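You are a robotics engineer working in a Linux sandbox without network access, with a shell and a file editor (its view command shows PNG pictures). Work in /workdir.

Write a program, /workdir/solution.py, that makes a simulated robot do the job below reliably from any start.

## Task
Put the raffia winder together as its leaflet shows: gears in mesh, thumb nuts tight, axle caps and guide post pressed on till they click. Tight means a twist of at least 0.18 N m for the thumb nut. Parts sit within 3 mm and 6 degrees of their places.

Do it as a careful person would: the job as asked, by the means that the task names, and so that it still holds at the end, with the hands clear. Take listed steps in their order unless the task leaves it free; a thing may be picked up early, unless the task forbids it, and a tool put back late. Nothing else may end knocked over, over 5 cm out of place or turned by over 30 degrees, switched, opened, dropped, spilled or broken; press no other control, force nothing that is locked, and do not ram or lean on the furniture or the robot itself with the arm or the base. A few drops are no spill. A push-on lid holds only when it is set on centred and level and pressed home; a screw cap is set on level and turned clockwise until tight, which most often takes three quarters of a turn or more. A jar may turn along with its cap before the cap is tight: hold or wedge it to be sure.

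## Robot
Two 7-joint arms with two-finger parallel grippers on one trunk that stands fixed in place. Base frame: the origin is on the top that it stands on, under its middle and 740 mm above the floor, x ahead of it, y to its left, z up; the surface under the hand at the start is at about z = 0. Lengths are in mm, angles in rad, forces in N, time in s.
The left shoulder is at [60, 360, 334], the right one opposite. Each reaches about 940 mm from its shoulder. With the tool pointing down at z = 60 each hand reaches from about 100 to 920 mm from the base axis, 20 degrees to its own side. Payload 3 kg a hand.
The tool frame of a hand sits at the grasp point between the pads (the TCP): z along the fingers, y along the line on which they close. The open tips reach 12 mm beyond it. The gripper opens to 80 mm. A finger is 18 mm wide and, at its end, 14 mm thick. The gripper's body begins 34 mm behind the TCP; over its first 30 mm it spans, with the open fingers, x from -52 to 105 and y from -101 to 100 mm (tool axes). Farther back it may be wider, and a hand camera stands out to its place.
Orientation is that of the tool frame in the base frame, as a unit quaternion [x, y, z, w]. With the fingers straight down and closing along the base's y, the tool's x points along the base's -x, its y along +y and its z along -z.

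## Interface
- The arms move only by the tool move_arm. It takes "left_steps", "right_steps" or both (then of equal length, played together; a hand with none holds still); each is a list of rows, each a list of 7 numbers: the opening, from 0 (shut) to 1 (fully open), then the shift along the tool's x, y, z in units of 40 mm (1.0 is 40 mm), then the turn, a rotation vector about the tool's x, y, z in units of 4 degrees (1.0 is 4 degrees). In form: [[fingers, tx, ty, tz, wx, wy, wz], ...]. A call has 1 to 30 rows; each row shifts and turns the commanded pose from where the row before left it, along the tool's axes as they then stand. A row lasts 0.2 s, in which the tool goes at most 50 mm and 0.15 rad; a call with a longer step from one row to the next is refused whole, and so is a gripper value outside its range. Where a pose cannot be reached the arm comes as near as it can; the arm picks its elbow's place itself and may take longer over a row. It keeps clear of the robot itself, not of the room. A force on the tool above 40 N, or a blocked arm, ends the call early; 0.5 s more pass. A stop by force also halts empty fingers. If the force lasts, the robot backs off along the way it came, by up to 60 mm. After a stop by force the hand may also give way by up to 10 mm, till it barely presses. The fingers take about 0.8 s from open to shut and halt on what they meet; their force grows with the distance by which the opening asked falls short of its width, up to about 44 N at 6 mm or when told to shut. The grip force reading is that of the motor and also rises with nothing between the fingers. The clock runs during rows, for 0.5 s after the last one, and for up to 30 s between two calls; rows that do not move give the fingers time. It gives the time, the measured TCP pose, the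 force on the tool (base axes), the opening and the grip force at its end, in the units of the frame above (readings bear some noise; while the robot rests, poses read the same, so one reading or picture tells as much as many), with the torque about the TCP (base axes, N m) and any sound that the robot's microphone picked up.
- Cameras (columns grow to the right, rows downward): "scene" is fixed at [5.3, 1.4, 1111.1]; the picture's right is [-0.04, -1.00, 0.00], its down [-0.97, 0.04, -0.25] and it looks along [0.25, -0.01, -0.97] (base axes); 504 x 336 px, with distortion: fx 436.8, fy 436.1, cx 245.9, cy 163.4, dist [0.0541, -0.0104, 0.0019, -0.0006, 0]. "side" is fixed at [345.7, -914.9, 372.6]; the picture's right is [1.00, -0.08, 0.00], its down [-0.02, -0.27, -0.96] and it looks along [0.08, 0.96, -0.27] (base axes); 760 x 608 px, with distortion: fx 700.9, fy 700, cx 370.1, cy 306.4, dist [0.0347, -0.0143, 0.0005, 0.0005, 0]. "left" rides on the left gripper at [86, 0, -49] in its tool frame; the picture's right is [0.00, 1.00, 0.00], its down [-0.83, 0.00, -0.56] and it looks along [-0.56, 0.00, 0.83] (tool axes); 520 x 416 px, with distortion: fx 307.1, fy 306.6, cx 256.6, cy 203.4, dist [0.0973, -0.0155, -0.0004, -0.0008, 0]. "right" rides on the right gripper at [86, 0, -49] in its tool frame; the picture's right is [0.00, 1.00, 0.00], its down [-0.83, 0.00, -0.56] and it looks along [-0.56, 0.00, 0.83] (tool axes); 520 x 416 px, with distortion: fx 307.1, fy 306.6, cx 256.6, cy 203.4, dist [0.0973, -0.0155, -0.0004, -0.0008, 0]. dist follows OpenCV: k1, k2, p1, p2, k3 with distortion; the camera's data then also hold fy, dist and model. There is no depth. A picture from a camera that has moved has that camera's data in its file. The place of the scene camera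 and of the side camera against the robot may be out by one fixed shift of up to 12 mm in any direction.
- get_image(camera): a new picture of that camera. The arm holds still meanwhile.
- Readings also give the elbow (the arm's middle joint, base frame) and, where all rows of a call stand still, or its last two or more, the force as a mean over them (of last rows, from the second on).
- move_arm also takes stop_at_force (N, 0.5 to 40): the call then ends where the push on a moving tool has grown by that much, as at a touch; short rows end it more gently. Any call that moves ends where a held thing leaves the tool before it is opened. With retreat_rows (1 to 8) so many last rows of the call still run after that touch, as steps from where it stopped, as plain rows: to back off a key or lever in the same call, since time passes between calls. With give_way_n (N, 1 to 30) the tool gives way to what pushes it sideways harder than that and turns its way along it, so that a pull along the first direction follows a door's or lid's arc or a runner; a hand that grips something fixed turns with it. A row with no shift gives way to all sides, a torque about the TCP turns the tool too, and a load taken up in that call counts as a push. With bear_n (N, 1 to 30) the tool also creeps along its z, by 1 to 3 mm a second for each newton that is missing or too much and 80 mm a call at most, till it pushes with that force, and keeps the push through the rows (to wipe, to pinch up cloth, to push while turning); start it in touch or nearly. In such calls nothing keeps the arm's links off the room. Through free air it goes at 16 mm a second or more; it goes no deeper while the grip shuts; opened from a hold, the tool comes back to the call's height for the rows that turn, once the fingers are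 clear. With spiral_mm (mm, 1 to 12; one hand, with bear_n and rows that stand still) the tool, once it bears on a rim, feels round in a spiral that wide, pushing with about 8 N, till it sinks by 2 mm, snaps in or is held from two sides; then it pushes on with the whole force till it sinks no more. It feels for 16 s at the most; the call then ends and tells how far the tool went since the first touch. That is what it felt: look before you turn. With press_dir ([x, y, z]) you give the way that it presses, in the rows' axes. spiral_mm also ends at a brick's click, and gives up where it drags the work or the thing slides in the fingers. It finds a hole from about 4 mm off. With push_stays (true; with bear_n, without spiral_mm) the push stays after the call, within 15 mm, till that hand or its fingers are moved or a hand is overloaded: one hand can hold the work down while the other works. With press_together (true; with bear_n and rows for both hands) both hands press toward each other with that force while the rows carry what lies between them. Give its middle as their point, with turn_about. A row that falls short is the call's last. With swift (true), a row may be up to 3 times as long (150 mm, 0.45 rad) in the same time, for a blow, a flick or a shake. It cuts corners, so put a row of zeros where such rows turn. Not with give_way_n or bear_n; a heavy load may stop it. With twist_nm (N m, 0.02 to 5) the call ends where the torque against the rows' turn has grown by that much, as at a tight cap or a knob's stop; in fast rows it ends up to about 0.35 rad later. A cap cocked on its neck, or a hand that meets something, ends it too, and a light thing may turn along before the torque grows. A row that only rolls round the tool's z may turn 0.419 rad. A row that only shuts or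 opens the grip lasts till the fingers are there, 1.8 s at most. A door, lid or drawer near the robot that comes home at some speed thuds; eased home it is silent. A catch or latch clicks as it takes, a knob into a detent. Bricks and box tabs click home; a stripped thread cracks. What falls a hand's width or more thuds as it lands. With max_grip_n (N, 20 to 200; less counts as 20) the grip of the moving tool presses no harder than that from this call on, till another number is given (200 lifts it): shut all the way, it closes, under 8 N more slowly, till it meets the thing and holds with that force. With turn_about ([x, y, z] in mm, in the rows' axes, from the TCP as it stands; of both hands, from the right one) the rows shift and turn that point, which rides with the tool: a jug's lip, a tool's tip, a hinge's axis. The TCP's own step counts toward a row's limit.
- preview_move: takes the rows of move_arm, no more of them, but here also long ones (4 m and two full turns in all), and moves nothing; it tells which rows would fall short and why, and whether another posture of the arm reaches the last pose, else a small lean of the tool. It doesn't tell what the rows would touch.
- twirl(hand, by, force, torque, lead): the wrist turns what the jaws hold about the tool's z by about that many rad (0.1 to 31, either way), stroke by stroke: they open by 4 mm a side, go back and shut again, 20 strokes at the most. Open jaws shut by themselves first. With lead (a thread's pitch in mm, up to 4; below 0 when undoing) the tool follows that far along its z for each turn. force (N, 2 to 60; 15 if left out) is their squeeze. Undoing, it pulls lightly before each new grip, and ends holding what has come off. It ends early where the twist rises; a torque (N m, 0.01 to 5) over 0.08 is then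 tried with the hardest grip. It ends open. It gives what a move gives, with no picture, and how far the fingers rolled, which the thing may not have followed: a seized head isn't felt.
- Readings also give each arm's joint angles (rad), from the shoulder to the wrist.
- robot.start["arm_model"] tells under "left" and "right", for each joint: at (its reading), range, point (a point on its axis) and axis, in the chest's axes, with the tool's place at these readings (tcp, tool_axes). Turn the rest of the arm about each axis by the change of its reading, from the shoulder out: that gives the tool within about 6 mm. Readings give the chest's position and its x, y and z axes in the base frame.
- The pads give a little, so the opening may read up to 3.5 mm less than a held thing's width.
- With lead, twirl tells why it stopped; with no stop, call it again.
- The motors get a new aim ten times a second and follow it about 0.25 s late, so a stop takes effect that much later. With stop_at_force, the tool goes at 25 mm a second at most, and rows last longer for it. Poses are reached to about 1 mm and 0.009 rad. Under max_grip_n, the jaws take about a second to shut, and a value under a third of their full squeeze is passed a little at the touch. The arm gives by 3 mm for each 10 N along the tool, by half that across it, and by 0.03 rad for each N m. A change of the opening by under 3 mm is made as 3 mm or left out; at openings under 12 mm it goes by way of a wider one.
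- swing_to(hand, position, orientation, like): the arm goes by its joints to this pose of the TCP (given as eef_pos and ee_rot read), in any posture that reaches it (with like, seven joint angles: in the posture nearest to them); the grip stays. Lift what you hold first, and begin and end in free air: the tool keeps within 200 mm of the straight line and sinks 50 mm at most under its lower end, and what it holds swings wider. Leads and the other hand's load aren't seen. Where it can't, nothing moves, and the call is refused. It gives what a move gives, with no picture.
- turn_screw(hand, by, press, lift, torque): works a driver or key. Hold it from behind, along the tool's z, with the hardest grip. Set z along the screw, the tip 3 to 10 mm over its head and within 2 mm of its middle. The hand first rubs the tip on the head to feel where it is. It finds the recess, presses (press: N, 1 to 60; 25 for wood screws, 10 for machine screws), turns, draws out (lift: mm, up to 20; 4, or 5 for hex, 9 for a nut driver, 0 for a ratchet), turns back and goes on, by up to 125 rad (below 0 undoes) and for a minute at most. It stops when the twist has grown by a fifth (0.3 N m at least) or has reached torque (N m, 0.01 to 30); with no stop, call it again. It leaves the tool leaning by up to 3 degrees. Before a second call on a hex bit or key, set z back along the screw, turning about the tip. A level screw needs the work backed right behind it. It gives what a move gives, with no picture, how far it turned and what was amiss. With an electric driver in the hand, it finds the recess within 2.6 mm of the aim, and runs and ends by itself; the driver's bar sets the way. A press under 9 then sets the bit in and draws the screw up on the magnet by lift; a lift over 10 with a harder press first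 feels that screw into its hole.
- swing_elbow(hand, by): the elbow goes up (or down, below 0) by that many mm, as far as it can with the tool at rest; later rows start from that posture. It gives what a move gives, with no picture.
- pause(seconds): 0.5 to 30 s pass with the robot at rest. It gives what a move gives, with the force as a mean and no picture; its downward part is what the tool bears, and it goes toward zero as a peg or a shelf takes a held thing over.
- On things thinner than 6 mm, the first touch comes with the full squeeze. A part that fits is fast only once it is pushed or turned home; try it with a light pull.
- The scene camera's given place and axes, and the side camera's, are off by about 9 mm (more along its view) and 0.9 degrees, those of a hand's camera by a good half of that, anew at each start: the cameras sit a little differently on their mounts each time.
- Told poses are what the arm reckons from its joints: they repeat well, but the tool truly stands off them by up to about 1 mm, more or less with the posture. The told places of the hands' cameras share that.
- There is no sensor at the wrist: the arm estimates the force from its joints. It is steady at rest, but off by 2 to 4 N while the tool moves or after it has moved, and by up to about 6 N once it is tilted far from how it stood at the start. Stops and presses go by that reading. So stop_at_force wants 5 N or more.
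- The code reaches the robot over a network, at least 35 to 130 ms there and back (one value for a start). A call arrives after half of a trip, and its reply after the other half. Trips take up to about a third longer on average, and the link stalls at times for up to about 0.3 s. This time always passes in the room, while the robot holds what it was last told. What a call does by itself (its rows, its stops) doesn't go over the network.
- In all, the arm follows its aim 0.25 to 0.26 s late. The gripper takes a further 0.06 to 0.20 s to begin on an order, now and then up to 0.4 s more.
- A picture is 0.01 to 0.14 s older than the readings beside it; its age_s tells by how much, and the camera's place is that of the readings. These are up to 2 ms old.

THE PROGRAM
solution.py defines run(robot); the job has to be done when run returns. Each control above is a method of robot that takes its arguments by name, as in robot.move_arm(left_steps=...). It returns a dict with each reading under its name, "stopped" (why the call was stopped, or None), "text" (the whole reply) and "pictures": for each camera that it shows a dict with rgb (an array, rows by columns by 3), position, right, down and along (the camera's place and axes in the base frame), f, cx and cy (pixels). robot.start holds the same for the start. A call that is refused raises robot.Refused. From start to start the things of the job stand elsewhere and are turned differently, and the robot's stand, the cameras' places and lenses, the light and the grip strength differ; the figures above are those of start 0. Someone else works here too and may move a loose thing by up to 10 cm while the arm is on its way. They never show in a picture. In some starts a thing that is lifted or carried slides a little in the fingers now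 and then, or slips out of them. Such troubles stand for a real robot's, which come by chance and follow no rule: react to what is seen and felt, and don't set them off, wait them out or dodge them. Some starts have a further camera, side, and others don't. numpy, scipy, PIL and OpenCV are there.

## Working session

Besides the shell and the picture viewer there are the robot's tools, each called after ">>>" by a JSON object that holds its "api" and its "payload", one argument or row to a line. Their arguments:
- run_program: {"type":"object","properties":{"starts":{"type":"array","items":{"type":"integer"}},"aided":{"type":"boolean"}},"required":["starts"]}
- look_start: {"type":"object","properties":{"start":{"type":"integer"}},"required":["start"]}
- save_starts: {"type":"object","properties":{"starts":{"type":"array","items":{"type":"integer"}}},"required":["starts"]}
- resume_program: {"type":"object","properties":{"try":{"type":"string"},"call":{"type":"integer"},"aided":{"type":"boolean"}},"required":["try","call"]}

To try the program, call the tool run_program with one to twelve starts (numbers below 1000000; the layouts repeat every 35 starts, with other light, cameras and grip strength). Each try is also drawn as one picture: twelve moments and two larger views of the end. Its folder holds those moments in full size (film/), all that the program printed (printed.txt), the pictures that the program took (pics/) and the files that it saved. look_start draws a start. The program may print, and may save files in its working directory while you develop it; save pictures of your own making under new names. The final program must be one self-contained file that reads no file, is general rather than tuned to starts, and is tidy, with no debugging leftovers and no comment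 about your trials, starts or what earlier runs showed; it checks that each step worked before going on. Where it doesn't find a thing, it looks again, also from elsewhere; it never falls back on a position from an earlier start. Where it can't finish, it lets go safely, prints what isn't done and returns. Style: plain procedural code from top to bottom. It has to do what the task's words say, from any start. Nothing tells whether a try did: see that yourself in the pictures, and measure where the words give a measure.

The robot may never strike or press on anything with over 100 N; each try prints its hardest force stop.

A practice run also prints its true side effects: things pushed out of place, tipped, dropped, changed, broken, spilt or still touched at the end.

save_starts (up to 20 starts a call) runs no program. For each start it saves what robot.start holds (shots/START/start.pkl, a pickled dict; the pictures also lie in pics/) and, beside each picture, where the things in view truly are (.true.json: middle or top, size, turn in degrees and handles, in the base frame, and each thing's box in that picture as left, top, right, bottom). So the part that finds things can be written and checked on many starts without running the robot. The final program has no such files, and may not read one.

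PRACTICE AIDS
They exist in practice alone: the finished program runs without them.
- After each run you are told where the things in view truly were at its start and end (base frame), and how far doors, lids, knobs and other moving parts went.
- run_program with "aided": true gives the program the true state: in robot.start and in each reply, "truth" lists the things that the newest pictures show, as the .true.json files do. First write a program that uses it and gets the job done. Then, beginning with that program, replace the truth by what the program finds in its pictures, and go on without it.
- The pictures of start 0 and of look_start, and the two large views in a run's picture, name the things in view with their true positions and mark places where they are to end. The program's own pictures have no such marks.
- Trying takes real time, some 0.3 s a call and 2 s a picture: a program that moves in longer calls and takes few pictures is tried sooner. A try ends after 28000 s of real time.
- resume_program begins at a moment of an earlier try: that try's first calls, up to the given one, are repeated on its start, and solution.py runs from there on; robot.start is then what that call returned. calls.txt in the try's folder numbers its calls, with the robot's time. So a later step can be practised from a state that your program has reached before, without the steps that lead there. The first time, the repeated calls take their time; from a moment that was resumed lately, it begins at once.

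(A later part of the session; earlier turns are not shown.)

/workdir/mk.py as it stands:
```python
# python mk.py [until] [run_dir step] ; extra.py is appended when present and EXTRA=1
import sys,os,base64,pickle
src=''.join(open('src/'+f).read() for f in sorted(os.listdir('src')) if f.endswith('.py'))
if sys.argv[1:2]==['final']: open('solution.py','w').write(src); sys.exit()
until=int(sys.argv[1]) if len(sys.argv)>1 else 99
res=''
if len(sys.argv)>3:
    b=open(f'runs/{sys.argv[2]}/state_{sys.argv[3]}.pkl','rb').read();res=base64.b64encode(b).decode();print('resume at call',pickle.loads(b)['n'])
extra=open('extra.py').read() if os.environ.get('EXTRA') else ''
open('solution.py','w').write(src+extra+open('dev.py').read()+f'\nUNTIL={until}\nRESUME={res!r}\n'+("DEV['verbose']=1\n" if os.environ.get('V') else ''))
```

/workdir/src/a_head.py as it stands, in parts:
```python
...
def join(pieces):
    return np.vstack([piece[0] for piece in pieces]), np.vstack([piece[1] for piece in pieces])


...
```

View /workdir/v/a.png

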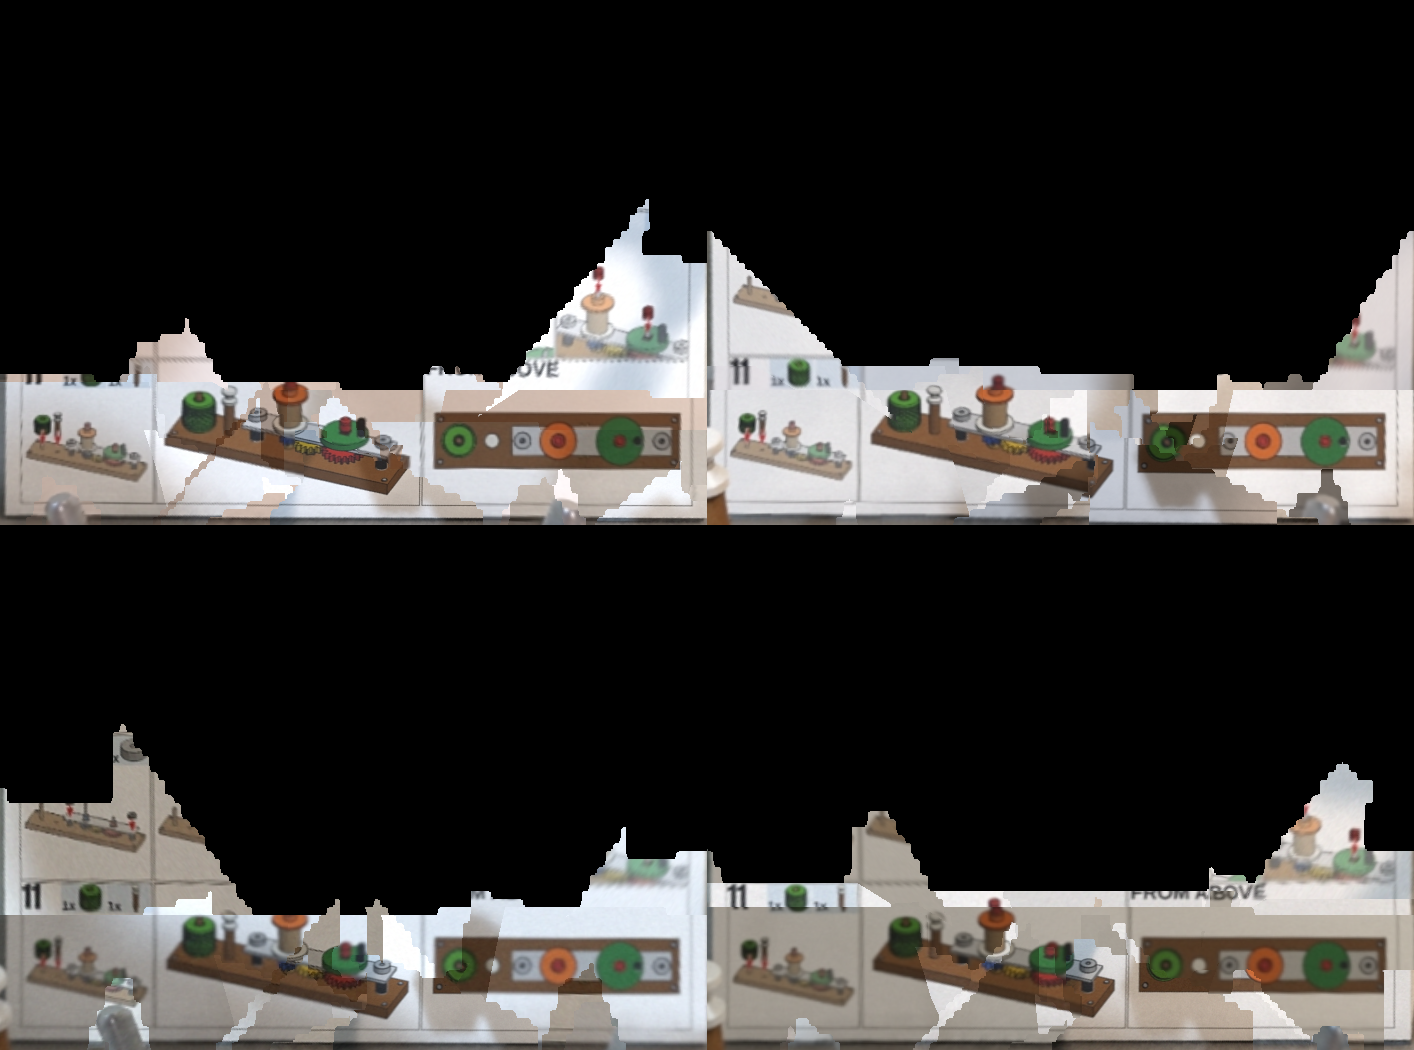

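```bash
cd /workdir; python mk.py
```

```text
(no output)
```

>>> {"api": "run_program", "payload": {
  "starts": [48,49,50,51,52,53,54,57,58,59,60,63],
  "aided": true
}}

```text
start 48: the program ran to its end; ended at 1098 s after 501 calls; force stops 1, the hardest at 40 N; side effects: none; picture: runs/037_start48/film.png
truly, at the start (base frame, mm): brass bush middle [431.0, 205.0, 5.0], turned 163.0 degrees; brass bush middle [212.0, 217.0, 5.0], turned 160.0 degrees; brass bush middle [486.0, -216.0, 5.0], turned 1.0 degrees; large gear middle [182.0, -304.0, 20.0], turned 19.0 degrees; small gear middle [166.0, 48.0, 20.0], turned -157.0 degrees; middle gear middle [241.0, -124.0, 9.0], turned -85.0 degrees; pillar middle [514.0, 111.0, 14.0], turned 115.0 degrees; pillar middle [309.0, -126.0, 14.0], turned -77.0 degrees; gear guard middle [500.0, -35.0, 15.0], turned -90.0 degrees; hand wheel middle [399.0, -321.0, 20.0], turned 143.0 degrees; reel middle [322.0, 214.0, 27.0], turned 43.0 degrees; card core middle [371.0, 355.0, 24.0], turned -61.0 degrees; top flange middle [261.0, 344.0, 9.0], turned 82.0 degrees; small raffia spool middle [606.0, 257.0, 25.0], turned 55.0 degrees; thumb nut middle [329.0, -470.0, 7.0], turned -138.0 degrees; thumb nut middle [319.0, -65.0, 7.0], turned 110.0 degrees
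truly, at the end (base frame, mm): brass bush middle [385.0, -76.0, 23.0], turned -174.0 degrees; brass bush middle [385.0, -37.0, 23.0], turned 22.0 degrees; large gear middle [385.0, -130.0, 48.0], turned 85.0 degrees; middle gear middle [385.0, -76.0, 37.0], turned -82.0 degrees; pillar middle [385.0, -193.0, 32.0], turned 137.0 degrees; pillar middle [385.0, 17.0, 32.0], turned -9.0 degrees; gear guard middle [386.0, -89.0, 49.0], turned -90.0 degrees; hand wheel middle [385.0, -129.0, 74.0], turned -95.0 degrees; reel middle [385.0, -37.0, 80.0], turned 78.0 degrees; card core middle [384.0, -36.0, 83.0], turned -126.0 degrees; top flange middle [385.0, -37.0, 115.0], turned 37.0 degrees; small raffia spool middle [385.0, 113.0, 43.0], turned 10.0 degrees; thumb nut middle [385.0, 17.0, 59.0], turned -48.0 degrees; thumb nut middle [385.0, -193.0, 59.0], turned -106.0 degrees; axle cap middle [385.0, -130.0, 80.0], turned -136.0 degrees; axle cap middle [385.0, -37.0, 136.0], turned 167.0 degrees
Looking for it again: the guard slipped from the fingers.
The winder is put together.

start 49: the program ran to its end; ended at 1062 s after 487 calls; force stops 0; side effects: none; picture: runs/037_start49/film.png
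truly, at the start (base frame, mm): brass bush middle [177.0, -173.0, 5.0], turned -158.0 degrees; brass bush middle [306.0, 34.0, 5.0], turned -61.0 degrees; brass bush middle [304.0, 144.0, 5.0], turned -95.0 degrees; large gear middle [82.0, -231.0, 20.0], turned -132.0 degrees; small gear middle [267.0, 238.0, 20.0], turned -159.0 degrees; middle gear middle [275.0, -81.0, 9.0], turned -167.0 degrees; pillar middle [303.0, -10.0, 14.0], turned 148.0 degrees; pillar middle [491.0, 351.0, 14.0], turned 20.0 degrees; gear guard middle [500.0, 65.0, 15.0], turned -90.0 degrees; hand wheel middle [507.0, -300.0, 20.0], turned 62.0 degrees; reel middle [226.0, 470.0, 27.0], turned -148.0 degrees; card core middle [333.0, 368.0, 24.0], turned 124.0 degrees; top flange middle [410.0, 446.0, 9.0], turned -157.0 degrees; small raffia spool middle [411.0, 300.0, 25.0], turned 96.0 degrees; thumb nut middle [298.0, -264.0, 7.0], turned 138.0 degrees; thumb nut middle [262.0, 128.0, 7.0], turned 172.0 degrees
truly, at the end (base frame, mm): brass bush middle [385.0, -30.0, 23.0], turned 129.0 degrees; brass bush middle [385.0, 24.0, 23.0], turned -151.0 degrees; brass bush middle [385.0, 63.0, 23.0], turned -123.0 degrees; large gear middle [385.0, -30.0, 48.0], turned -92.0 degrees; small gear middle [385.0, 63.0, 48.0], turned -93.0 degrees; middle gear middle [385.0, 24.0, 37.0], turned 160.0 degrees; pillar middle [385.0, 118.0, 32.0], turned 173.0 degrees; pillar middle [385.0, -93.0, 32.0], turned -119.0 degrees; gear guard middle [385.0, 13.0, 49.0], turned -90.0 degrees; hand wheel middle [385.0, -29.0, 74.0], turned -92.0 degrees; reel middle [385.0, 63.0, 80.0], turned 179.0 degrees; card core middle [385.0, 63.0, 83.0], turned 99.0 degrees; top flange middle [385.0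, 63.0, 115.0], turned 129.0 degrees; small raffia spool middle [385.0, 212.0, 43.0], turned 52.0 degrees; thumb nut middle [385.0, 117.0, 59.0], turned -106.0 degrees; thumb nut middle [385.0, -93.0, 59.0], turned -123.0 degrees
The winder is put together.

start 50: the program ran to its end; ended at 1128 s after 511 calls; force stops 1, the hardest at 41 N; side effects: none; picture: runs/037_start50/film.png
truly, at the start (base frame, mm): brass bush middle [306.0, -290.0, 5.0], turned -25.0 degrees; brass bush middle [265.0, -16.0, 5.0], turned -1.0 degrees; brass bush middle [458.0, -328.0, 5.0], turned -173.0 degrees; large gear middle [172.0, -15.0, 20.0], turned 72.0 degrees; small gear middle [216.0, -267.0, 20.0], turned -100.0 degrees; middle gear middle [262.0, -78.0, 9.0], turned -86.0 degrees; pillar middle [140.0, -164.0, 14.0], turned -170.0 degrees; pillar middle [345.0, 91.0, 14.0], turned -32.0 degrees; gear guard middle [500.0, -135.0, 15.0], turned -90.0 degrees; hand wheel middle [92.0, -498.0, 20.0], turned 97.0 degrees; reel middle [268.0, 47.0, 27.0], turned 63.0 degrees; card core middle [140.0, 143.0, 24.0], turned 136.0 degrees; top flange middle [257.0, 159.0, 9.0], turned 160.0 degrees; small raffia spool middle [482.0, 227.0, 25.0], turned -108.0 degrees; thumb nut middle [348.0, -582.0, 7.0], turned -94.0 degrees; thumb nut middle [317.0, -390.0, 7.0], turned 109.0 degrees
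truly, at the end (base frame, mm): brass bush middle [385.0, -230.0, 23.0], turned 23.0 degrees; brass bush middle [385.0, -176.0, 23.0], turned -54.0 degrees; brass bush middle [385.0, -137.0, 23.0], turned -142.0 degrees; large gear middle [385.0, -230.0, 48.0], turned 94.0 degrees; small gear middle [385.0, -137.0, 48.0], turned -84.0 degrees; middle gear middle [385.0, -176.0, 37.0], turned -117.0 degrees; pillar middle [386.0, -83.0, 32.0], turned -32.0 degrees; gear guard middle [385.0, -187.0, 49.0], turned -90.0 degrees; hand wheel middle [385.0, -230.0, 74.0], turned -85.0 degrees; reel middle [385.0, -137.0, 80.0], turned 95.0 degrees; card core middle [385.0, -138.0, 83.0], turned 76.0 degrees; top flange middle [385.0, -137.0, 115.0], turned 115.0 degrees; small raffia spool middle [386.0, 13.0, 43.0], turned 147.0 degrees; thumb nut middle [385.0, -293.0, 59.0], turned 20.0 degrees; thumb nut middle [385.0, -83.0, 59.0], turned 104.0 degrees; axle cap middle [385.0, -137.0, 136.0], turned 64.0 degrees
The winder is put together.

start 51: the program ran to its end; ended at 1088 s after 509 calls; force stops 1, the hardest at 40 N; side effects: none; picture: runs/037_start51/film.png
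truly, at the start (base frame, mm): brass bush middle [319.0, 256.0, 5.0], turned -87.0 degrees; brass bush middle [285.0, 65.0, 5.0], turned 46.0 degrees; brass bush middle [292.0, -59.0, 5.0], turned 8.0 degrees; large gear middle [418.0, -400.0, 20.0], turned -65.0 degrees; small gear middle [177.0, -65.0, 20.0], turned -171.0 degrees; middle gear middle [106.0, -160.0, 9.0], turned 35.0 degrees; pillar middle [347.0, 297.0, 14.0], turned -7.0 degrees; pillar middle [331.0, -254.0, 14.0], turned 75.0 degrees; gear guard middle [500.0, -35.0, 15.0], turned -90.0 degrees; hand wheel middle [470.0, -268.0, 20.0], turned -61.0 degrees; reel middle [128.0, 228.0, 27.0], turned -87.0 degrees; card core middle [482.0, 255.0, 24.0], turned -143.0 degrees; top flange middle [231.0, 144.0, 9.0], turned 61.0 degrees; small raffia spool middle [508.0, 330.0, 25.0], turned 152.0 degrees; thumb nut middle [179.0, -128.0, 7.0], turned 85.0 degrees; thumb nut middle [221.0, -301.0, 7.0], turned -75.0 degrees
truly, at the end (base frame, mm): brass bush middle [385.0, -130.0, 23.0], turned -135.0 degrees; brass bush middle [385.0, -37.0, 23.0], turned 65.0 degrees; brass bush middle [385.0, -76.0, 23.0], turned 50.0 degrees; large gear middle [385.0, -130.0, 48.0], turned 0.0 degrees; small gear middle [385.0, -37.0, 48.0], turned -88.0 degrees; middle gear middle [385.0, -76.0, 37.0], turned 0.0 degrees; pillar middle [385.0, -193.0, 32.0], turned 54.0 degrees; pillar middle [385.0, 17.0, 32.0], turned 105.0 degrees; gear guard middle [384.0, -88.0, 49.0], turned -90.0 degrees; hand wheel middle [386.0, -130.0, 74.0], turned -90.0 degrees; reel middle [385.0, -37.0, 80.0], turned -87.0 degrees; card core middle [384.0, -37.0, 83.0], turned -97.0 degrees; top flange middle [385.0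, -37.0, 115.0], turned 65.0 degrees; small raffia spool middle [385.0, 114.0, 43.0], turned 46.0 degrees; thumb nut middle [385.0, -193.0, 59.0], turned 107.0 degrees; thumb nut middle [385.0, 17.0, 59.0], turned 61.0 degrees
Looking for it again: the bush slipped from the fingers.
Looking for it again: the bush slipped from the fingers.
The winder is put together.

start 52: the program ran to its end; ended at 1102 s after 501 calls; force stops 0; side effects: none; picture: runs/037_start52/film.png
truly, at the start (base frame, mm): brass bush middle [325.0, 208.0, 5.0], turned 152.0 degrees; brass bush middle [461.0, -83.0, 5.0], turned 38.0 degrees; brass bush middle [280.0, 91.0, 5.0], turned -174.0 degrees; large gear middle [284.0, -248.0, 20.0], turned 85.0 degrees; small gear middle [238.0, -376.0, 20.0], turned 86.0 degrees; middle gear middle [277.0, 31.0, 9.0], turned -86.0 degrees; pillar middle [116.0, 208.0, 14.0], turned -135.0 degrees; pillar middle [194.0, -20.0, 14.0], turned 135.0 degrees; gear guard middle [500.0, -35.0, 15.0], turned -90.0 degrees; hand wheel middle [348.0, -460.0, 20.0], turned -88.0 degrees; reel middle [223.0, 186.0, 27.0], turned 16.0 degrees; card core middle [255.0, -105.0, 24.0], turned -50.0 degrees; top flange middle [344.0, 357.0, 9.0], turned 162.0 degrees; small raffia spool middle [608.0, 230.0, 25.0], turned 112.0 degrees; thumb nut middle [280.0, -168.0, 7.0], turned 145.0 degrees; thumb nut middle [474.0, -188.0, 7.0], turned 114.0 degrees
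truly, at the end (base frame, mm): brass bush middle [385.0, -37.0, 23.0], turned 23.0 degrees; brass bush middle [385.0, -130.0, 23.0], turned 83.0 degrees; brass bush middle [385.0, -76.0, 23.0], turned 6.0 degrees; large gear middle [385.0, -130.0, 48.0], turned 5.0 degrees; small gear middle [385.0, -37.0, 48.0], turned 93.0 degrees; middle gear middle [385.0, -76.0, 37.0], turned -116.0 degrees; pillar middle [385.0, 17.0, 32.0], turned 125.0 degrees; gear guard middle [385.0, -89.0, 49.0], turned -90.0 degrees; hand wheel middle [385.0, -130.0, 74.0], turned -85.0 degrees; reel middle [385.0, -37.0, 80.0], turned 2.0 degrees; card core middle [385.0, -36.0, 83.0], turned -49.0 degrees; top flange middle [385.0, -37.0, 115.0], turned 152.0 degrees; small raffia spool middle [385.0, 114.0, 43.0], turned 52.0 degrees; thumb nut middle [385.0, 17.0, 59.0], turned -157.0 degrees; thumb nut middle [385.0, -193.0, 59.0], turned 22.0 degrees; axle cap middle [385.0, -37.0, 136.0], turned 48.0 degrees
Looking for it again: the bush slipped from the fingers.
Looking for it again: the bush slipped from the fingers.
Looking for it again: the flange slipped from the fingers.
The winder is put together.

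start 53: the program ran to its end; ended at 1096 s after 511 calls; force stops 0; side effects: none; picture: runs/037_start53/film.png
truly, at the start (base frame, mm): brass bush middle [331.0, 169.0, 5.0], turned 61.0 degrees; brass bush middle [377.0, -257.0, 5.0], turned -140.0 degrees; brass bush middle [364.0, -339.0, 5.0], turned 83.0 degrees; large gear middle [385.0, -416.0, 20.0], turned 106.0 degrees; small gear middle [280.0, -101.0, 20.0], turned 164.0 degrees; middle gear middle [185.0, -39.0, 9.0], turned 89.0 degrees; pillar middle [245.0, 157.0, 14.0], turned 70.0 degrees; pillar middle [445.0, -49.0, 14.0], turned -148.0 degrees; gear guard middle [500.0, -35.0, 15.0], turned -90.0 degrees; hand wheel middle [545.0, -305.0, 20.0], turned -60.0 degrees; reel middle [163.0, 255.0, 27.0], turned -6.0 degrees; card core middle [297.0, 80.0, 24.0], turned 172.0 degrees; top flange middle [305.0, 307.0, 9.0], turned 168.0 degrees; small raffia spool middle [436.0, 270.0, 25.0], turned 151.0 degrees; thumb nut middle [231.0, -326.0, 7.0], turned 59.0 degrees; thumb nut middle [298.0, -207.0, 7.0], turned -150.0 degrees
truly, at the end (base frame, mm): brass bush middle [385.0, -37.0, 23.0], turned 65.0 degrees; brass bush middle [385.0, -76.0, 23.0], turned -81.0 degrees; brass bush middle [385.0, -130.0, 23.0], turned 100.0 degrees; large gear middle [385.0, -130.0, 48.0], turned -177.0 degrees; small gear middle [385.0, -37.0, 48.0], turned -90.0 degrees; middle gear middle [385.0, -76.0, 37.0], turned 21.0 degrees; pillar middle [385.0, 17.0, 32.0], turned 70.0 degrees; pillar middle [385.0, -193.0, 32.0], turned -99.0 degrees; gear guard middle [386.0, -88.0, 49.0], turned -90.0 degrees; hand wheel middle [386.0, -130.0, 74.0], turned -87.0 degrees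; reel middle [385.0, -37.0, 80.0], turned -2.0 degrees; card core middle [384.0, -36.0, 83.0], turned 121.0 degrees; top flange middle [385.0, -37.0, 115.0], turned 138.0 degrees; small raffia spool middle [384.0, 112.0, 43.0], turned 136.0 degrees; thumb nut middle [385.0, 17.0, 59.0], turned 156.0 degrees; thumb nut middle [385.0, -193.0, 59.0], turned 148.0 degrees
The winder is put together.

start 54: the program ran to its end; ended at 1086 s after 511 calls; force stops 0; side effects: none; picture: runs/037_start54/film.png
truly, at the start (base frame, mm): brass bush middle [331.0, 383.0, 5.0], turned 44.0 degrees; brass bush middle [476.0, -274.0, 5.0], turned 162.0 degrees; brass bush middle [338.0, -397.0, 5.0], turned -135.0 degrees; large gear middle [177.0, -492.0, 20.0], turned 103.0 degrees; small gear middle [448.0, -222.0, 20.0], turned -106.0 degrees; middle gear middle [165.0, -200.0, 9.0], turned 15.0 degrees; pillar middle [297.0, 57.0, 14.0], turned -132.0 degrees; pillar middle [140.0, 38.0, 14.0], turned -88.0 degrees; gear guard middle [500.0, -85.0, 15.0], turned -90.0 degrees; hand wheel middle [477.0, -419.0, 20.0], turned 54.0 degrees; reel middle [281.0, -126.0, 27.0], turned 149.0 degrees; card core middle [462.0, 217.0, 24.0], turned 51.0 degrees; top flange middle [172.0, 197.0, 9.0], turned -157.0 degrees; small raffia spool middle [366.0, 273.0, 25.0], turned -16.0 degrees; thumb nut middle [282.0, 7.0, 7.0], turned 81.0 degrees; thumb nut middle [369.0, -538.0, 7.0], turned 121.0 degrees
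truly, at the end (base frame, mm): brass bush middle [385.0, -126.0, 23.0], turned 11.0 degrees; brass bush middle [385.0, -180.0, 23.0], turned -126.0 degrees; brass bush middle [385.0, -87.0, 23.0], turned -89.0 degrees; large gear middle [385.0, -180.0, 48.0], turned 176.0 degrees; small gear middle [385.0, -87.0, 48.0], turned -99.0 degrees; middle gear middle [385.0, -126.0, 37.0], turned -18.0 degrees; pillar middle [385.0, -33.0, 32.0], turned -117.0 degrees; pillar middle [385.0, -243.0, 32.0], turned 23.0 degrees; gear guard middle [386.0, -138.0, 49.0], turned -90.0 degrees; hand wheel middle [385.0, -180.0, 74.0], turned -93.0 degrees; reel middle [385.0, -87.0, 80.0], turned 172.0 degrees; card core middle [385.0, -88.0, 83.0], turned 52.0 degrees; top flange middle [385.0, -87.0, 115.0], turned -160.0 degrees; small raffia spool middle [386.0, 63.0, 43.0], turned -121.0 degrees; thumb nut middle [385.0, -33.0, 59.0], turned 149.0 degrees; thumb nut middle [385.0, -243.0, 59.0], turned -171.0 degrees
Looking for it again: the pillar slipped from the fingers.
The winder is put together.

start 57: the program ran to its end; ended at 1111 s after 534 calls; force stops 1, the hardest at 40 N; side effects: none; picture: runs/037_start57/film.png
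truly, at the start (base frame, mm): brass bush middle [152.0, 15.0, 5.0], turned 34.0 degrees; brass bush middle [229.0, -352.0, 5.0], turned -140.0 degrees; brass bush middle [376.0, -343.0, 5.0], turned -112.0 degrees; large gear middle [485.0, -537.0, 20.0], turned -57.0 degrees; small gear middle [225.0, 130.0, 20.0], turned -7.0 degrees; middle gear middle [95.0, -79.0, 9.0], turned 34.0 degrees; pillar middle [105.0, -208.0, 14.0], turned 47.0 degrees; pillar middle [305.0, 109.0, 14.0], turned 135.0 degrees; gear guard middle [450.0, -135.0, 15.0], turned -90.0 degrees; hand wheel middle [354.0, -420.0, 20.0], turned 1.0 degrees; reel middle [382.0, 119.0, 27.0], turned 26.0 degrees; card core middle [217.0, -124.0, 24.0], turned 12.0 degrees; top flange middle [308.0, 282.0, 9.0], turned -28.0 degrees; small raffia spool middle [399.0, 232.0, 25.0], turned -107.0 degrees; thumb nut middle [221.0, -74.0, 7.0], turned 4.0 degrees; thumb nut middle [228.0, -178.0, 7.0], turned -165.0 degrees
truly, at the end (base frame, mm): brass bush middle [335.0, -137.0, 23.0], turned -21.0 degrees; brass bush middle [335.0, -230.0, 23.0], turned -96.0 degrees; brass bush middle [335.0, -176.0, 23.0], turned -172.0 degrees; large gear middle [335.0, -230.0, 48.0], turned -2.0 degrees; small gear middle [335.0, -137.0, 48.0], turned -99.0 degrees; middle gear middle [335.0, -176.0, 37.0], turned -85.0 degrees; pillar middle [335.0, -293.0, 32.0], turned 3.0 degrees; pillar middle [335.0, -83.0, 32.0], turned 150.0 degrees; gear guard middle [336.0, -189.0, 49.0], turned -90.0 degrees; hand wheel middle [335.0, -229.0, 74.0], turned -92.0 degrees; reel middle [335.0, -137.0, 80.0], turned -7.0 degrees; card core middle [335.0, -138.0, 83.0], turned -4.0 degrees; top flange middle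 [335.0, -137.0, 115.0], turned -88.0 degrees; small raffia spool middle [336.0, 13.0, 43.0], turned 147.0 degrees; thumb nut middle [335.0, -293.0, 59.0], turned 10.0 degrees; thumb nut middle [335.0, -83.0, 59.0], turned -169.0 degrees
The winder is put together.

start 58: the program ran to its end; ended at 1313 s after 532 calls; force stops 0; side effects: none; picture: runs/037_start58/film.png
truly, at the start (base frame, mm): brass bush middle [449.0, 109.0, 5.0], turned -95.0 degrees; brass bush middle [407.0, -80.0, 5.0], turned 43.0 degrees; brass bush middle [420.0, -234.0, 5.0], turned 15.0 degrees; large gear middle [474.0, -332.0, 20.0], turned 164.0 degrees; small gear middle [272.0, -257.0, 20.0], turned 155.0 degrees; middle gear middle [123.0, -229.0, 9.0], turned 12.0 degrees; pillar middle [344.0, 249.0, 14.0], turned -3.0 degrees; pillar middle [398.0, 256.0, 14.0], turned -180.0 degrees; gear guard middle [450.0, -35.0, 15.0], turned -90.0 degrees; hand wheel middle [169.0, -440.0, 20.0], turned 92.0 degrees; reel middle [167.0, -8.0, 27.0], turned 101.0 degrees; card core middle [236.0, -32.0, 24.0], turned -82.0 degrees; top flange middle [179.0, 141.0, 9.0], turned 174.0 degrees; small raffia spool middle [218.0, 368.0, 25.0], turned 138.0 degrees; thumb nut middle [217.0, -233.0, 7.0], turned 67.0 degrees; thumb nut middle [391.0, -131.0, 7.0], turned 176.0 degrees
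truly, at the end (base frame, mm): brass bush middle [335.0, -130.0, 23.0], turned -110.0 degrees; brass bush middle [335.0, -76.0, 23.0], turned -18.0 degrees; brass bush middle [335.0, -37.0, 23.0], turned 66.0 degrees; large gear middle [335.0, -130.0, 48.0], turned -180.0 degrees; small gear middle [335.0, -37.0, 48.0], turned -93.0 degrees; middle gear middle [335.0, -76.0, 37.0], turned -44.0 degrees; pillar middle [336.0, 17.0, 32.0], turned 56.0 degrees; pillar middle [335.0, -193.0, 32.0], turned 127.0 degrees; gear guard middle [336.0, -88.0, 49.0], turned -90.0 degrees; hand wheel middle [335.0, -129.0, 74.0], turned -90.0 degrees; reel middle [335.0, -37.0, 80.0], turned 175.0 degrees; card core middle [335.0, -37.0, 83.0], turned -98.0 degrees; top flange middle [335.0, -37.0, 115.0], turned 128.0 degrees; small raffia spool middle [336.0, 112.0, 43.0], turned 34.0 degrees; thumb nut middle [335.0, -193.0, 59.0], turned 32.0 degrees; thumb nut middle [335.0, 17.0, 59.0], turned -84.0 degrees
Looking for it again: the nut slipped from the fingers.
Looking for it again: the reel slipped from the fingers.
The winder is put together.

start 59: the program ran to its end; ended at 1050 s after 518 calls; force stops 2, the hardest at 40 N; side effects: none; picture: runs/037_start59/film.png
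truly, at the start (base frame, mm): brass bush middle [219.0, 34.0, 5.0], turned 92.0 degrees; brass bush middle [180.0, 276.0, 5.0], turned -8.0 degrees; brass bush middle [285.0, 84.0, 5.0], turned -38.0 degrees; large gear middle [78.0, -137.0, 20.0], turned -152.0 degrees; small gear middle [308.0, -52.0, 20.0], turned -146.0 degrees; middle gear middle [311.0, -172.0, 9.0], turned -153.0 degrees; pillar middle [496.0, 446.0, 14.0], turned -69.0 degrees; pillar middle [268.0, 305.0, 14.0], turned 20.0 degrees; gear guard middle [500.0, 165.0, 15.0], turned -90.0 degrees; hand wheel middle [483.0, -167.0, 20.0], turned 78.0 degrees; reel middle [236.0, 383.0, 27.0], turned -102.0 degrees; card core middle [250.0, 203.0, 24.0], turned 146.0 degrees; top flange middle [388.0, 410.0, 9.0], turned 133.0 degrees; small raffia spool middle [421.0, 555.0, 25.0], turned 119.0 degrees; thumb nut middle [481.0, -36.0, 7.0], turned 13.0 degrees; thumb nut middle [597.0, -147.0, 7.0], turned 39.0 degrees
truly, at the end (base frame, mm): brass bush middle [385.0, 70.0, 23.0], turned -24.0 degrees; brass bush middle [385.0, 124.0, 23.0], turned -38.0 degrees; large gear middle [385.0, 70.0, 48.0], turned -89.0 degrees; small gear middle [385.0, 163.0, 48.0], turned -94.0 degrees; middle gear middle [385.0, 124.0, 37.0], turned 135.0 degrees; pillar middle [385.0, 217.0, 32.0], turned -70.0 degrees; pillar middle [385.0, 7.0, 32.0], turned -41.0 degrees; gear guard middle [385.0, 111.0, 49.0], turned -90.0 degrees; hand wheel middle [385.0, 70.0, 74.0], turned -89.0 degrees; reel middle [385.0, 163.0, 80.0], turned -97.0 degrees; card core middle [385.0, 163.0, 83.0], turned 146.0 degrees; top flange middle [385.0, 163.0, 115.0], turned 148.0 degrees; small raffia spool middle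 [384.0, 313.0, 43.0], turned 88.0 degrees; thumb nut middle [385.0, 217.0, 59.0], turned -10.0 degrees; thumb nut middle [385.0, 7.0, 59.0], turned 79.0 degrees; axle cap middle [385.0, 70.0, 80.0], turned 118.0 degrees
The winder is put together.

start 60: the program ran to its end; ended at 980 s after 453 calls; force stops 0; side effects: none; picture: runs/037_start60/film.png
truly, at the start (base frame, mm): brass bush middle [311.0, 111.0, 5.0], turned 141.0 degrees; brass bush middle [229.0, 17.0, 5.0], turned -75.0 degrees; brass bush middle [288.0, -473.0, 5.0], turned -14.0 degrees; large gear middle [185.0, -441.0, 20.0], turned 91.0 degrees; small gear middle [197.0, -147.0, 20.0], turned 38.0 degrees; middle gear middle [233.0, -556.0, 9.0], turned -67.0 degrees; pillar middle [443.0, -185.0, 14.0], turned -113.0 degrees; pillar middle [300.0, -10.0, 14.0], turned 16.0 degrees; gear guard middle [500.0, -135.0, 15.0], turned -90.0 degrees; hand wheel middle [477.0, -353.0, 20.0], turned 1.0 degrees; reel middle [190.0, 173.0, 27.0], turned 5.0 degrees; card core middle [375.0, 93.0, 24.0], turned -24.0 degrees; top flange middle [340.0, 215.0, 9.0], turned -24.0 degrees; small raffia spool middle [303.0, -122.0, 25.0], turned -23.0 degrees; thumb nut middle [497.0, -456.0, 7.0], turned 156.0 degrees; thumb nut middle [182.0, -228.0, 7.0], turned 154.0 degrees
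truly, at the end (base frame, mm): brass bush middle [385.0, -176.0, 23.0], turned -38.0 degrees; brass bush middle [385.0, -137.0, 23.0], turned -105.0 degrees; brass bush middle [385.0, -230.0, 23.0], turned 68.0 degrees; large gear middle [385.0, -230.0, 48.0], turned -180.0 degrees; small gear middle [385.0, -137.0, 48.0], turned 87.0 degrees; middle gear middle [385.0, -176.0, 37.0], turned -67.0 degrees; pillar middle [385.0, -293.0, 32.0], turned -52.0 degrees; pillar middle [385.0, -83.0, 32.0], turned 15.0 degrees; gear guard middle [385.0, -187.0, 49.0], turned -90.0 degrees; hand wheel middle [385.0, -230.0, 74.0], turned -90.0 degrees; reel middle [385.0, -137.0, 80.0], turned 88.0 degrees; card core middle [385.0, -138.0, 83.0], turned -24.0 degrees; top flange middle [385.0, -137.0, 115.0], turned -70.0 degrees; small raffia spool middle [385.0, 12.0, 43.0], turned 22.0 degrees; thumb nut middle [385.0, -293.0, 59.0], turned -135.0 degrees; thumb nut middle [385.0, -83.0, 59.0], turned 148.0 degrees
The winder is put together.

start 63: the program ran to its end; ended at 1566 s after 764 calls; force stops 1, the hardest at 40 N; side effects: none; picture: runs/037_start63/film.png
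truly, at the start (base frame, mm): brass bush middle [482.0, 27.0, 5.0], turned 157.0 degrees; brass bush middle [219.0, 350.0, 5.0], turned -7.0 degrees; brass bush middle [224.0, -213.0, 5.0], turned -21.0 degrees; large gear middle [291.0, 51.0, 20.0], turned 12.0 degrees; small gear middle [263.0, -272.0, 20.0], turned -95.0 degrees; middle gear middle [335.0, -228.0, 9.0], turned -153.0 degrees; pillar middle [450.0, 181.0, 14.0], turned 103.0 degrees; pillar middle [417.0, 339.0, 14.0], turned -31.0 degrees; gear guard middle [500.0, 65.0, 15.0], turned -90.0 degrees; hand wheel middle [149.0, 114.0, 20.0], turned 83.0 degrees; reel middle [332.0, 347.0, 27.0], turned -16.0 degrees; card core middle [426.0, 443.0, 24.0], turned 69.0 degrees; top flange middle [211.0, 240.0, 9.0], turned -87.0 degrees; small raffia spool middle [515.0, 379.0, 25.0], turned -92.0 degrees; thumb nut middle [261.0, 168.0, 7.0], turned -169.0 degrees; thumb nut middle [512.0, -186.0, 7.0], turned -179.0 degrees
truly, at the end (base frame, mm): brass bush middle [385.0, -30.0, 23.0], turned 108.0 degrees; brass bush middle [385.0, 24.0, 23.0], turned -84.0 degrees; brass bush middle [385.0, 63.0, 23.0], turned -9.0 degrees; large gear middle [385.0, -30.0, 48.0], turned 0.0 degrees; small gear middle [385.0, 63.0, 48.0], turned -91.0 degrees; middle gear middle [385.0, 24.0, 37.0], turned -180.0 degrees; pillar middle [385.0, -92.0, 32.0], turned 13.0 degrees; pillar middle [385.0, 117.0, 32.0], turned 7.0 degrees; gear guard middle [385.0, 12.0, 49.0], turned -90.0 degrees; hand wheel middle [385.0, -30.0, 74.0], turned -90.0 degrees; reel middle [385.0, 63.0, 80.0], turned 0.0 degrees; card core middle [385.0, 63.0, 83.0], turned 39.0 degrees; top flange middle [385.0, 63.0, 115.0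], turned -87.0 degrees; small raffia spool middle [384.0, 213.0, 43.0], turned -138.0 degrees; thumb nut middle [385.0, 117.0, 59.0], turned -66.0 degrees; thumb nut middle [385.0, -93.0, 59.0], turned -163.0 degrees
The winder is put together.
```

```bash
cd /workdir; cat > nm.py <<'EOF'
import sys,glob,re,collections
for d in sorted(sum((glob.glob(f'runs/{a}_start*') for a in sys.argv[1:]),[])):
    ev=[];step=''
    for l in open(d+'/dev.txt'):
        m=re.match(r'\[(\d+)\] +(.*)',l); 
        if not m: continue
        n,t=m.groups()
        if t.startswith('====='): step=' '.join(t.split()[2:-2]); continue
        e=None
        if t.startswith('pick') and ' False' in t: e='pickF'
        elif t.startswith('lowered False'): e='lowF'
        elif t.startswith('confirm False'): e='confF'
        elif 'NONE' in t: e='overNONE'
        elif t.startswith('search') and step: e='search'
        elif t.startswith('shove'): e='shove'
        elif t.startswith('set down False'): e='downF'
        elif 'left the tool' in t: e='slip'
        elif t.startswith('caught True') or t.startswith('stuck True'): e=t.split()[0]
        elif 'leant' in t or 'blocked' in t or 'touch' in t.split('|')[-1] and 'first touch' not in t: e='LEAN'
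        elif t.startswith('grip') and float(t.split()[1])<0.3: e='grip'+t.split()[1]
        elif t.startswith('PREVIEW'): e='prev'
        if e: ev.append((step,e,n))
    out=[];
    for s,g in __import__('itertools').groupby(ev,key=lambda x:x[0]):
        g=list(g); c=collections.Counter(x[1] for x in g); out.append(f'{s or "survey"}@{g[0][2]}:'+','.join(k+(f'x{v}' if v>1 else '') for k,v in c.items()))
    print(d[5:],' | '.join(out))
EOF
python nm.py 036 037
```

```text
036_start36 bush@108:slip,search,pickF | middle gear@180:slip,search | nut@279:slip,searchx3
036_start37 small gear@144:pickF
036_start38 guard@251:pickF
036_start40 
036_start41 guard@222:pickF | nut@241:pickF,search
036_start42 large gear@174:pickFx4 | nut@272:prevx2
036_start43 bush@109:pickF
036_start44 middle gear@139:pickFx2
036_start45 
036_start47 bush@61:pickFx2
036_start55 guard@203:pickF | nut@260:grip-0.01
036_start68 small gear@113:pickF | reel@352:slip,search
037_start48 pillar@189:pickF,search | guard@220:slip,search
037_start49 guard@232:pickF
037_start50 guard@217:pickF
037_start51 bush@88:slipx2,searchx2 | guard@252:pickF
037_start52 bush@62:slipx2,searchx2 | large gear@189:grip0.26 | reel@374:prevx2 | flange@409:slip,search
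037_start53 guard@196:pickFx3
037_start54 pillar@216:slip,searchx2
037_start57 bush@64:pickFx2 | small gear@161:grip0.26 | middle gear@174:prevx18,pickFx3 | cap@459:pickFx2
037_start58 nut@287:slip,search,pickFx2 | reel@381:slip,search
037_start59 guard@237:pickF
037_start60 guard@213:pickF
037_start63 bush@231:searchx2 | middle gear@464:pickF
```

```bash
cd /workdir; show(){ awk -v a=$2 -v b=$3 '{n=substr($1,2)+0} n>=a&&n<=b' runs/$1/dev.txt | cut -c1-${4:-170}; echo; }; show 037_start57 60 75; show 037_start57 165 215; show 037_start57 452 475;  show 036_start42 168 200; show 036_start55 254 275; show 037_start63 95 330 | grep -v "on pin\|move_" | head -30
```

```text
[64] pick bush [152.6  13.4   0.1] l358 y-75 t0 ro0 score 0.87 False w 31.1 err [ 0.6 -1.6 -0.2] tilt 0
[67] pick bush [152.6  13.4   0.1] l359 y-105 t0 ro0 score 0.87 False w 31.1 err [ 22.6 -80.6  -0.2] tilt 0

[165]   move_ r [ 337.8 -137.   160.6] F [-0.8  1.4  0.4] Mz 0.22 w 18.7 | row 2 (right hand): it sank and bears again, or is held from two sides; the commande | the righ
[166]   move_ r [ 337.8 -137.   160.5] F [-1.   0.9  1.1] Mz 0.23 w 18.7 | row 3 (right hand): the force on the tool changed by as much as was asked; the comma | 
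[167]   move_ r [ 336.5 -137.2  154.1] F [-0.3  1.2 -0.7] Mz 0.06 w 18.7 | row 2 (right hand): it sank and bears again, or is held from two sides; the commande | the righ
[168] lowered True 80.1 off [1.9 0.2]
[171] on pin [ 0.1 -0.4  0.4] yaw 80.7 match 0.51 err [-0.3 -0.3  0.3] tilt 0 yawerr 0.7
[171] on pin [-0.3 -0.5  5.7] yaw 87.2 match 0.27 err [-0.6 -0.4  5.6] tilt 0 yawerr 7.2
[171] confirm True seat yaw 89.7
[171] ===== 4 middle gear t 344.4
[174] PREVIEW left hand would fall short: row 20, 21 (row 20: the arm would meet the robot's body; short by 79.0 mm and 0.0 rad; another posture of the arm reaches the la
[175] PREVIEW left hand would fall short: row 20, 21 (row 20: the arm would meet the robot's body; short by 79.0 mm and 0.0 rad; another posture of the arm reaches the la
[176] PREVIEW left hand would fall short: row 20, 21 (row 20: the arm would meet the robot's body; short by 64.0 mm and 0.0 rad; another posture of the arm reaches the la
[177] PREVIEW left hand would fall short: row 20, 21 (row 20: the arm would meet the robot's body; short by 79.0 mm and 0.0 rad; another posture of the arm reaches the la
[178] PREVIEW left hand would fall short: row 20, 21 (row 20: the arm would meet the robot's body; short by 79.0 mm and 0.0 rad; another posture of the arm reaches the la
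[179] PREVIEW left hand would fall short: row 20, 21 (row 20: the arm would meet the robot's body; short by 64.0 mm and 0.0 rad; another posture of the arm reaches the la
[179] pick middle gear [ 95.7 -80.3   0.3] l442 y-110 t0 ro0 score 0.82 False w 26.9 err [ 0.7 -1.3 -0.3] tilt 0 yawerr -0.3
[180] PREVIEW left hand would fall short: row 21, 22 (row 21: the arm would meet the robot's body; short by 90.0 mm and 0.0 rad; another posture of the arm reaches the la
[181] PREVIEW left hand would fall short: row 21, 22 (row 21: the arm would meet the robot's body; short by 90.0 mm and 0.0 rad; another posture of the arm reaches the la
[182] PREVIEW left hand would fall short: row 21, 22 (row 21: the arm would meet the robot's body; short by 64.0 mm and 0.0 rad; another posture of the arm reaches the la
[183] PREVIEW left hand would fall short: row 21, 22 (row 21: the arm would meet the robot's body; short by 90.0 mm and 0.0 rad; another posture of the arm reaches the la
[184] PREVIEW left hand would fall short: row 21, 22 (row 21: the arm would meet the robot's body; short by 90.0 mm and 0.0 rad; another posture of the arm reaches the la
[185] PREVIEW left hand would fall short: row 21, 22 (row 21: the arm would meet the robot's body; short by 64.0 mm and 0.0 rad; another posture of the arm reaches the la
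[185] pick middle gear [ 95.7 -80.3   0.3] l442 y-125 t0 ro0 score 0.82 False w 26.9 err [ 0.7 -1.3 -0.3] tilt 0 yawerr -0.3
[186] PREVIEW left hand would fall short: row 16, 17 (row 16: the arm would meet the robot's body; short by 79.0 mm and 0.0 rad; another posture of the arm reaches the la
[187] PREVIEW left hand would fall short: row 16, 17 (row 16: the arm would meet the robot's body; short by 79.0 mm and 0.0 rad; another posture of the arm reaches the la
[188] PREVIEW left hand would fall short: row 16, 17, 18, 19, 20, 21 (row 16: the arm would meet the other arm; short by 54.0 mm and 0.105 rad; another posture of the arm
[189] PREVIEW left hand would fall short: row 16, 17 (row 16: the arm would meet the robot's body; short by 79.0 mm and 0.0 rad; another posture of the arm reaches the la
[190] PREVIEW left hand would fall short: row 16, 17 (row 16: the arm would meet the robot's body; short by 79.0 mm and 0.0 rad; another posture of the arm reaches the la
[191] PREVIEW left hand would fall short: row 16, 17, 18, 19, 20, 21 (row 16: the arm would meet the other arm; short by 54.0 mm and 0.105 rad; another posture of the arm
[191] pick middle gear [ 95.7 -80.3   0.3] l442 y-5 t0 ro0 score 0.82 False w 26.9 err [ 0.7 -1.3 -0.3] tilt 0 yawerr -0.3
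[193] ELBOW left [0.5 0.2 0.9 2.6 0.2 0.5 1.3] [116.0, 256.0, 638.2]
[198] pick middle gear [ 95.5 -79.3   0.5] l442 y85 t12 ro0 score 0.91 True w 19.1 err [ 0.5 -0.3 -0.1] tilt 0 yawerr -0.2
[201]   swing l [ 335.8 -177.2   83. ] F [-1.7  0.4  0. ] Mz 0.17 w 18.9 |  | left hand out of reach, approached as far as the arm can: row 1
[202] grip 0.64 moved [-0.  -0.   0.6] [-0.8  0.1  3.9] err [ 1.2 -0.8 -0.1] tilt 1 yawerr -0.2
[202] over l604 y-55 t12 ro-0 seat [ 336.4 -176.4   27.8] shift [ 1.5 -0.3 -0.2]
[205]   move_ l [ 335.5 -177.2   67.3] F [-3.7  2.2 -0.9] Mz -0.04 w 18.7 | row 5 (left hand): the force on the tool changed by as much as was asked; the comman | 
[206]   move_ l [ 334.8 -176.7   52.8] F [-0.7 -0.3  0.7] Mz 0.0 w 18.7 | row 2 (left hand): it sank and bears again, or is held from two sides; the commanded | the left 
[206] lowered True 27.6 off [-1.   0.4]
[209] on pin [ 0.  -0.1  0.4] yaw -120.9 match 0.7 err [ 1.4 -0.5 -0.4] tilt 0 yawerr -0.1
[209] on pin [-0.1  0.   5.9] yaw -114.9 match 0.12 err [ 1.3 -0.3  5.1] tilt 0 yawerr 5.9
[209] confirm True seat yaw -117.8
[209] ===== 5 large gear t 393.2

[453] on pin [0.5 0.4 1. ] yaw 74.7 match 0.71 
[453] on pin [ 0.1 -0.1 17.9] yaw 74.7 match 0.22 
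[453] confirm True seat yaw 74.7
[453] ===== 16 cap t 960.6
[459] pick cap [ 146.3 -145.6   -0.8] l507 y-10 t0 ro0 score 0.82 False w 30.4 
[462] pick cap [ 145.9 -145.8   -0.7] l510 y-40 t0 ro0 score 0.82 False w 30.4 
[471] pick cap [ 145.6 -143.3   -0.9] r232 y-8 t25 ro0 score 0.86 True w 17.0 
[474] grip 0.84 moved [0.1 0.1 0.3] [-0. -0.  0.] 

[168] lowered True 28.8 off [-0.1 -0.3]
[171] on pin [0.2 0.  0.1] yaw 57.6 match 0.7 err [1.1 0.5 0. ] tilt 0 yawerr -0.1
[171] on pin [ 0.  -0.1  7. ] yaw 62.6 match 0.15 err [0.9 0.4 6.8] tilt 0 yawerr 4.9
[171] confirm True seat yaw 57.4
[171] ===== 5 large gear t 308.2
[174] pick large gear [   9.4 -178.3   -0.1] r190 y59 t45 ro0 score 0.58 False w 79.9 err [-0.6 -1.3 -0.2] tilt 0 yawerr -0.2
[174] pick large gear [   9.4 -178.3   -0.1] r190 y44 t35 ro0 score 0.58 False w 79.9 err [-0.6 -1.3 -0.2] tilt 0 yawerr -0.2
[174] pick large gear [   9.4 -178.3   -0.1] r191 y58 t53 ro0 score 0.58 False w 79.9 err [-0.6 -1.3 -0.2] tilt 0 yawerr -0.2
[174] pick large gear [   9.4 -178.3   -0.1] r190 y73 t53 ro0 score 0.58 False w 79.9 err [-0.6 -1.3 -0.2] tilt 0 yawerr -0.2
[180] pick large gear [  10.  -177.9   -0.2] r189 y-75 t45 ro0 score 0.79 True w 19.4 err [ 0.  -0.9 -0.4] tilt 0 yawerr -0.1
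[183] grip 0.7 moved [-0.  -0.  -0.2] [ 0.1  0.  -0.1] err [ 0.2 -0.2 -1. ] tilt 0 yawerr -0.1
[184]   move_ r [143.   62.1  28.9] F [1.3 1.7 0.1] Mz 0.07 w 19.4 | row 9 (right hand): the force on the tool changed by as much as was asked; the comma | 
[186] set down True [142.9  62.3  73.8] r430 y-39 t45 ro0
[192] pick large gear [140.1  58.5  -0.1] r427 y-4 t0 ro0 score 1 True w 19.9 err [ 0.1 -0.5 -0.3] tilt 0 yawerr -0.2
[195] grip 0.43 moved [-1.2 -0.  -0.3] [-0.   0.   0.3] err [-0.5 -0.5 -0.5] tilt 1 yawerr 0.3
[195] over r398 y-17 t0 ro0 seat [250.6 -11.1  28. ] shift [-0.2 -0.4 -0. ]
[198] lowered True 29.1 off [0.8 0.7]

[257] pick nut [448.1  35.5  -0.1] r557 y150 t0 ro0 score 0.82 True w 24.8 err [ 0.1 -0.5 -0.3] tilt 0
[260] grip -0.01 moved [0. 0. 0.] [0. 0. 0.] err [ 0.4 -1.3 -0.7] tilt 0
[260] over r495 y42 t-0 ro-0 seat [385.3  16.9  57.9] shift [ 0.3  0.4 -0.1]
[264]   move_ r [384.9  12.5  71.9] F [ 1.6 -1.4  0.8] Mz 0.1 w 24.5 | row 2 (right hand): it sank and bears again, or is held from two sides; the commande | the right to
[264] lowered True 57.3 off [-0.4 -0.4]

[106]   swing r [ 289.6 -687.8  329. ] F [ 0.9 -0.8  0.6] Mz 0.0 w 79.9 |  | right hand out of reach, approached as far as the arm can: row 1
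[117] ELBOW left [-1.  -0.1 -1.   2.9  0.4  1.2  0.2] [10.8, 414.1, 651.8]
[135]   swing r [ 133.7 -117.4  155.3] F [ 2.4  2.  -1.3] Mz -0.13 w 79.9 |  | right hand out of reach, approached as far as the arm can: row 1
[186] survey leaflet [array([174., -14.,   0.])] guard:1.00 post:1.00 large gear:0.82 wheel:0.76 flange:0.83 reel:0.77 middle gear:0.78 spool:0.77 core:0.81 small gear:0.
[186] ===== 0 bush t 334.5
[192] pick bush [ 224.8 -213.    -0.2] r222 y3 t25 ro0 score 0.88 True w 17.0 err [ 0.8 -0.  -0.5] tilt 0
[195] grip 0.68 moved [ 0.4 -0.1  0.1] [ 0. -0. -0.] err [ 1.8  0.2 -0.6] tilt 0
[195] over r536 y7 t25 ro0 seat [386.4  62.8  18.1] shift [0.9 0.  0.1]
[198] lowered True 94.0 off [-0.2  0.3]
[201] confirm True seat yaw 14.9
[201] ===== 1 bush t 359.6
[210] pick bush [218.2 349.8   0.2] l161 y4 t35 ro0 score 0.85 True w 17.8 err [-0.8 -0.2 -0.2] tilt 0
[213] grip 0.8 moved [-0.4 -0.  -0.2] [ 0.  0. -0.] err [-0.5  0.4 -0.3] tilt 0
[216] set down True [179.6 -21.1  62.3] l399 y13 t35 ro-0
[222] pick bush [179.7 -21.   -0.1] l400 y13 t12 ro0 score 1 True w 17.8 err [-0.3  0.  -0.5] tilt 0
[225] grip 0.61 moved [ 0.6 -0.  -0. ] [ 0. -0. -0.] err [ 0.1  0.2 -0.4] tilt 0
[225] over l469 y-14 t12 ro0 seat [385.   24.1  17.5] shift [-0.3  0.4 -0.5]
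[228] lowered True 18.5 off [-0.1 -0.5]
[231] confirm True seat yaw -59.8
[231] ===== 2 bush t 419.2
[231] search ['bush'] []
[255]   swing r [ 131.5 -124.   217.1] F [ 1.7  0.3 -1. ] Mz -0.05 w 79.9 |  | right hand out of reach, approached as far as the arm can: row 1
[259]   swing r [ 289.6 -687.4  329.3] F [ 2.  -0.5 -0.8] Mz -0.01 w 79.9 |  | right hand out of reach, approached as far as the arm can: row 1
[327]   swing l [288.6 687.2 330.7] F [-1.  -0.8  1.3] Mz -0.01 w 79.5 |  | left hand out of reach, approached as far as the arm can: row 1
```

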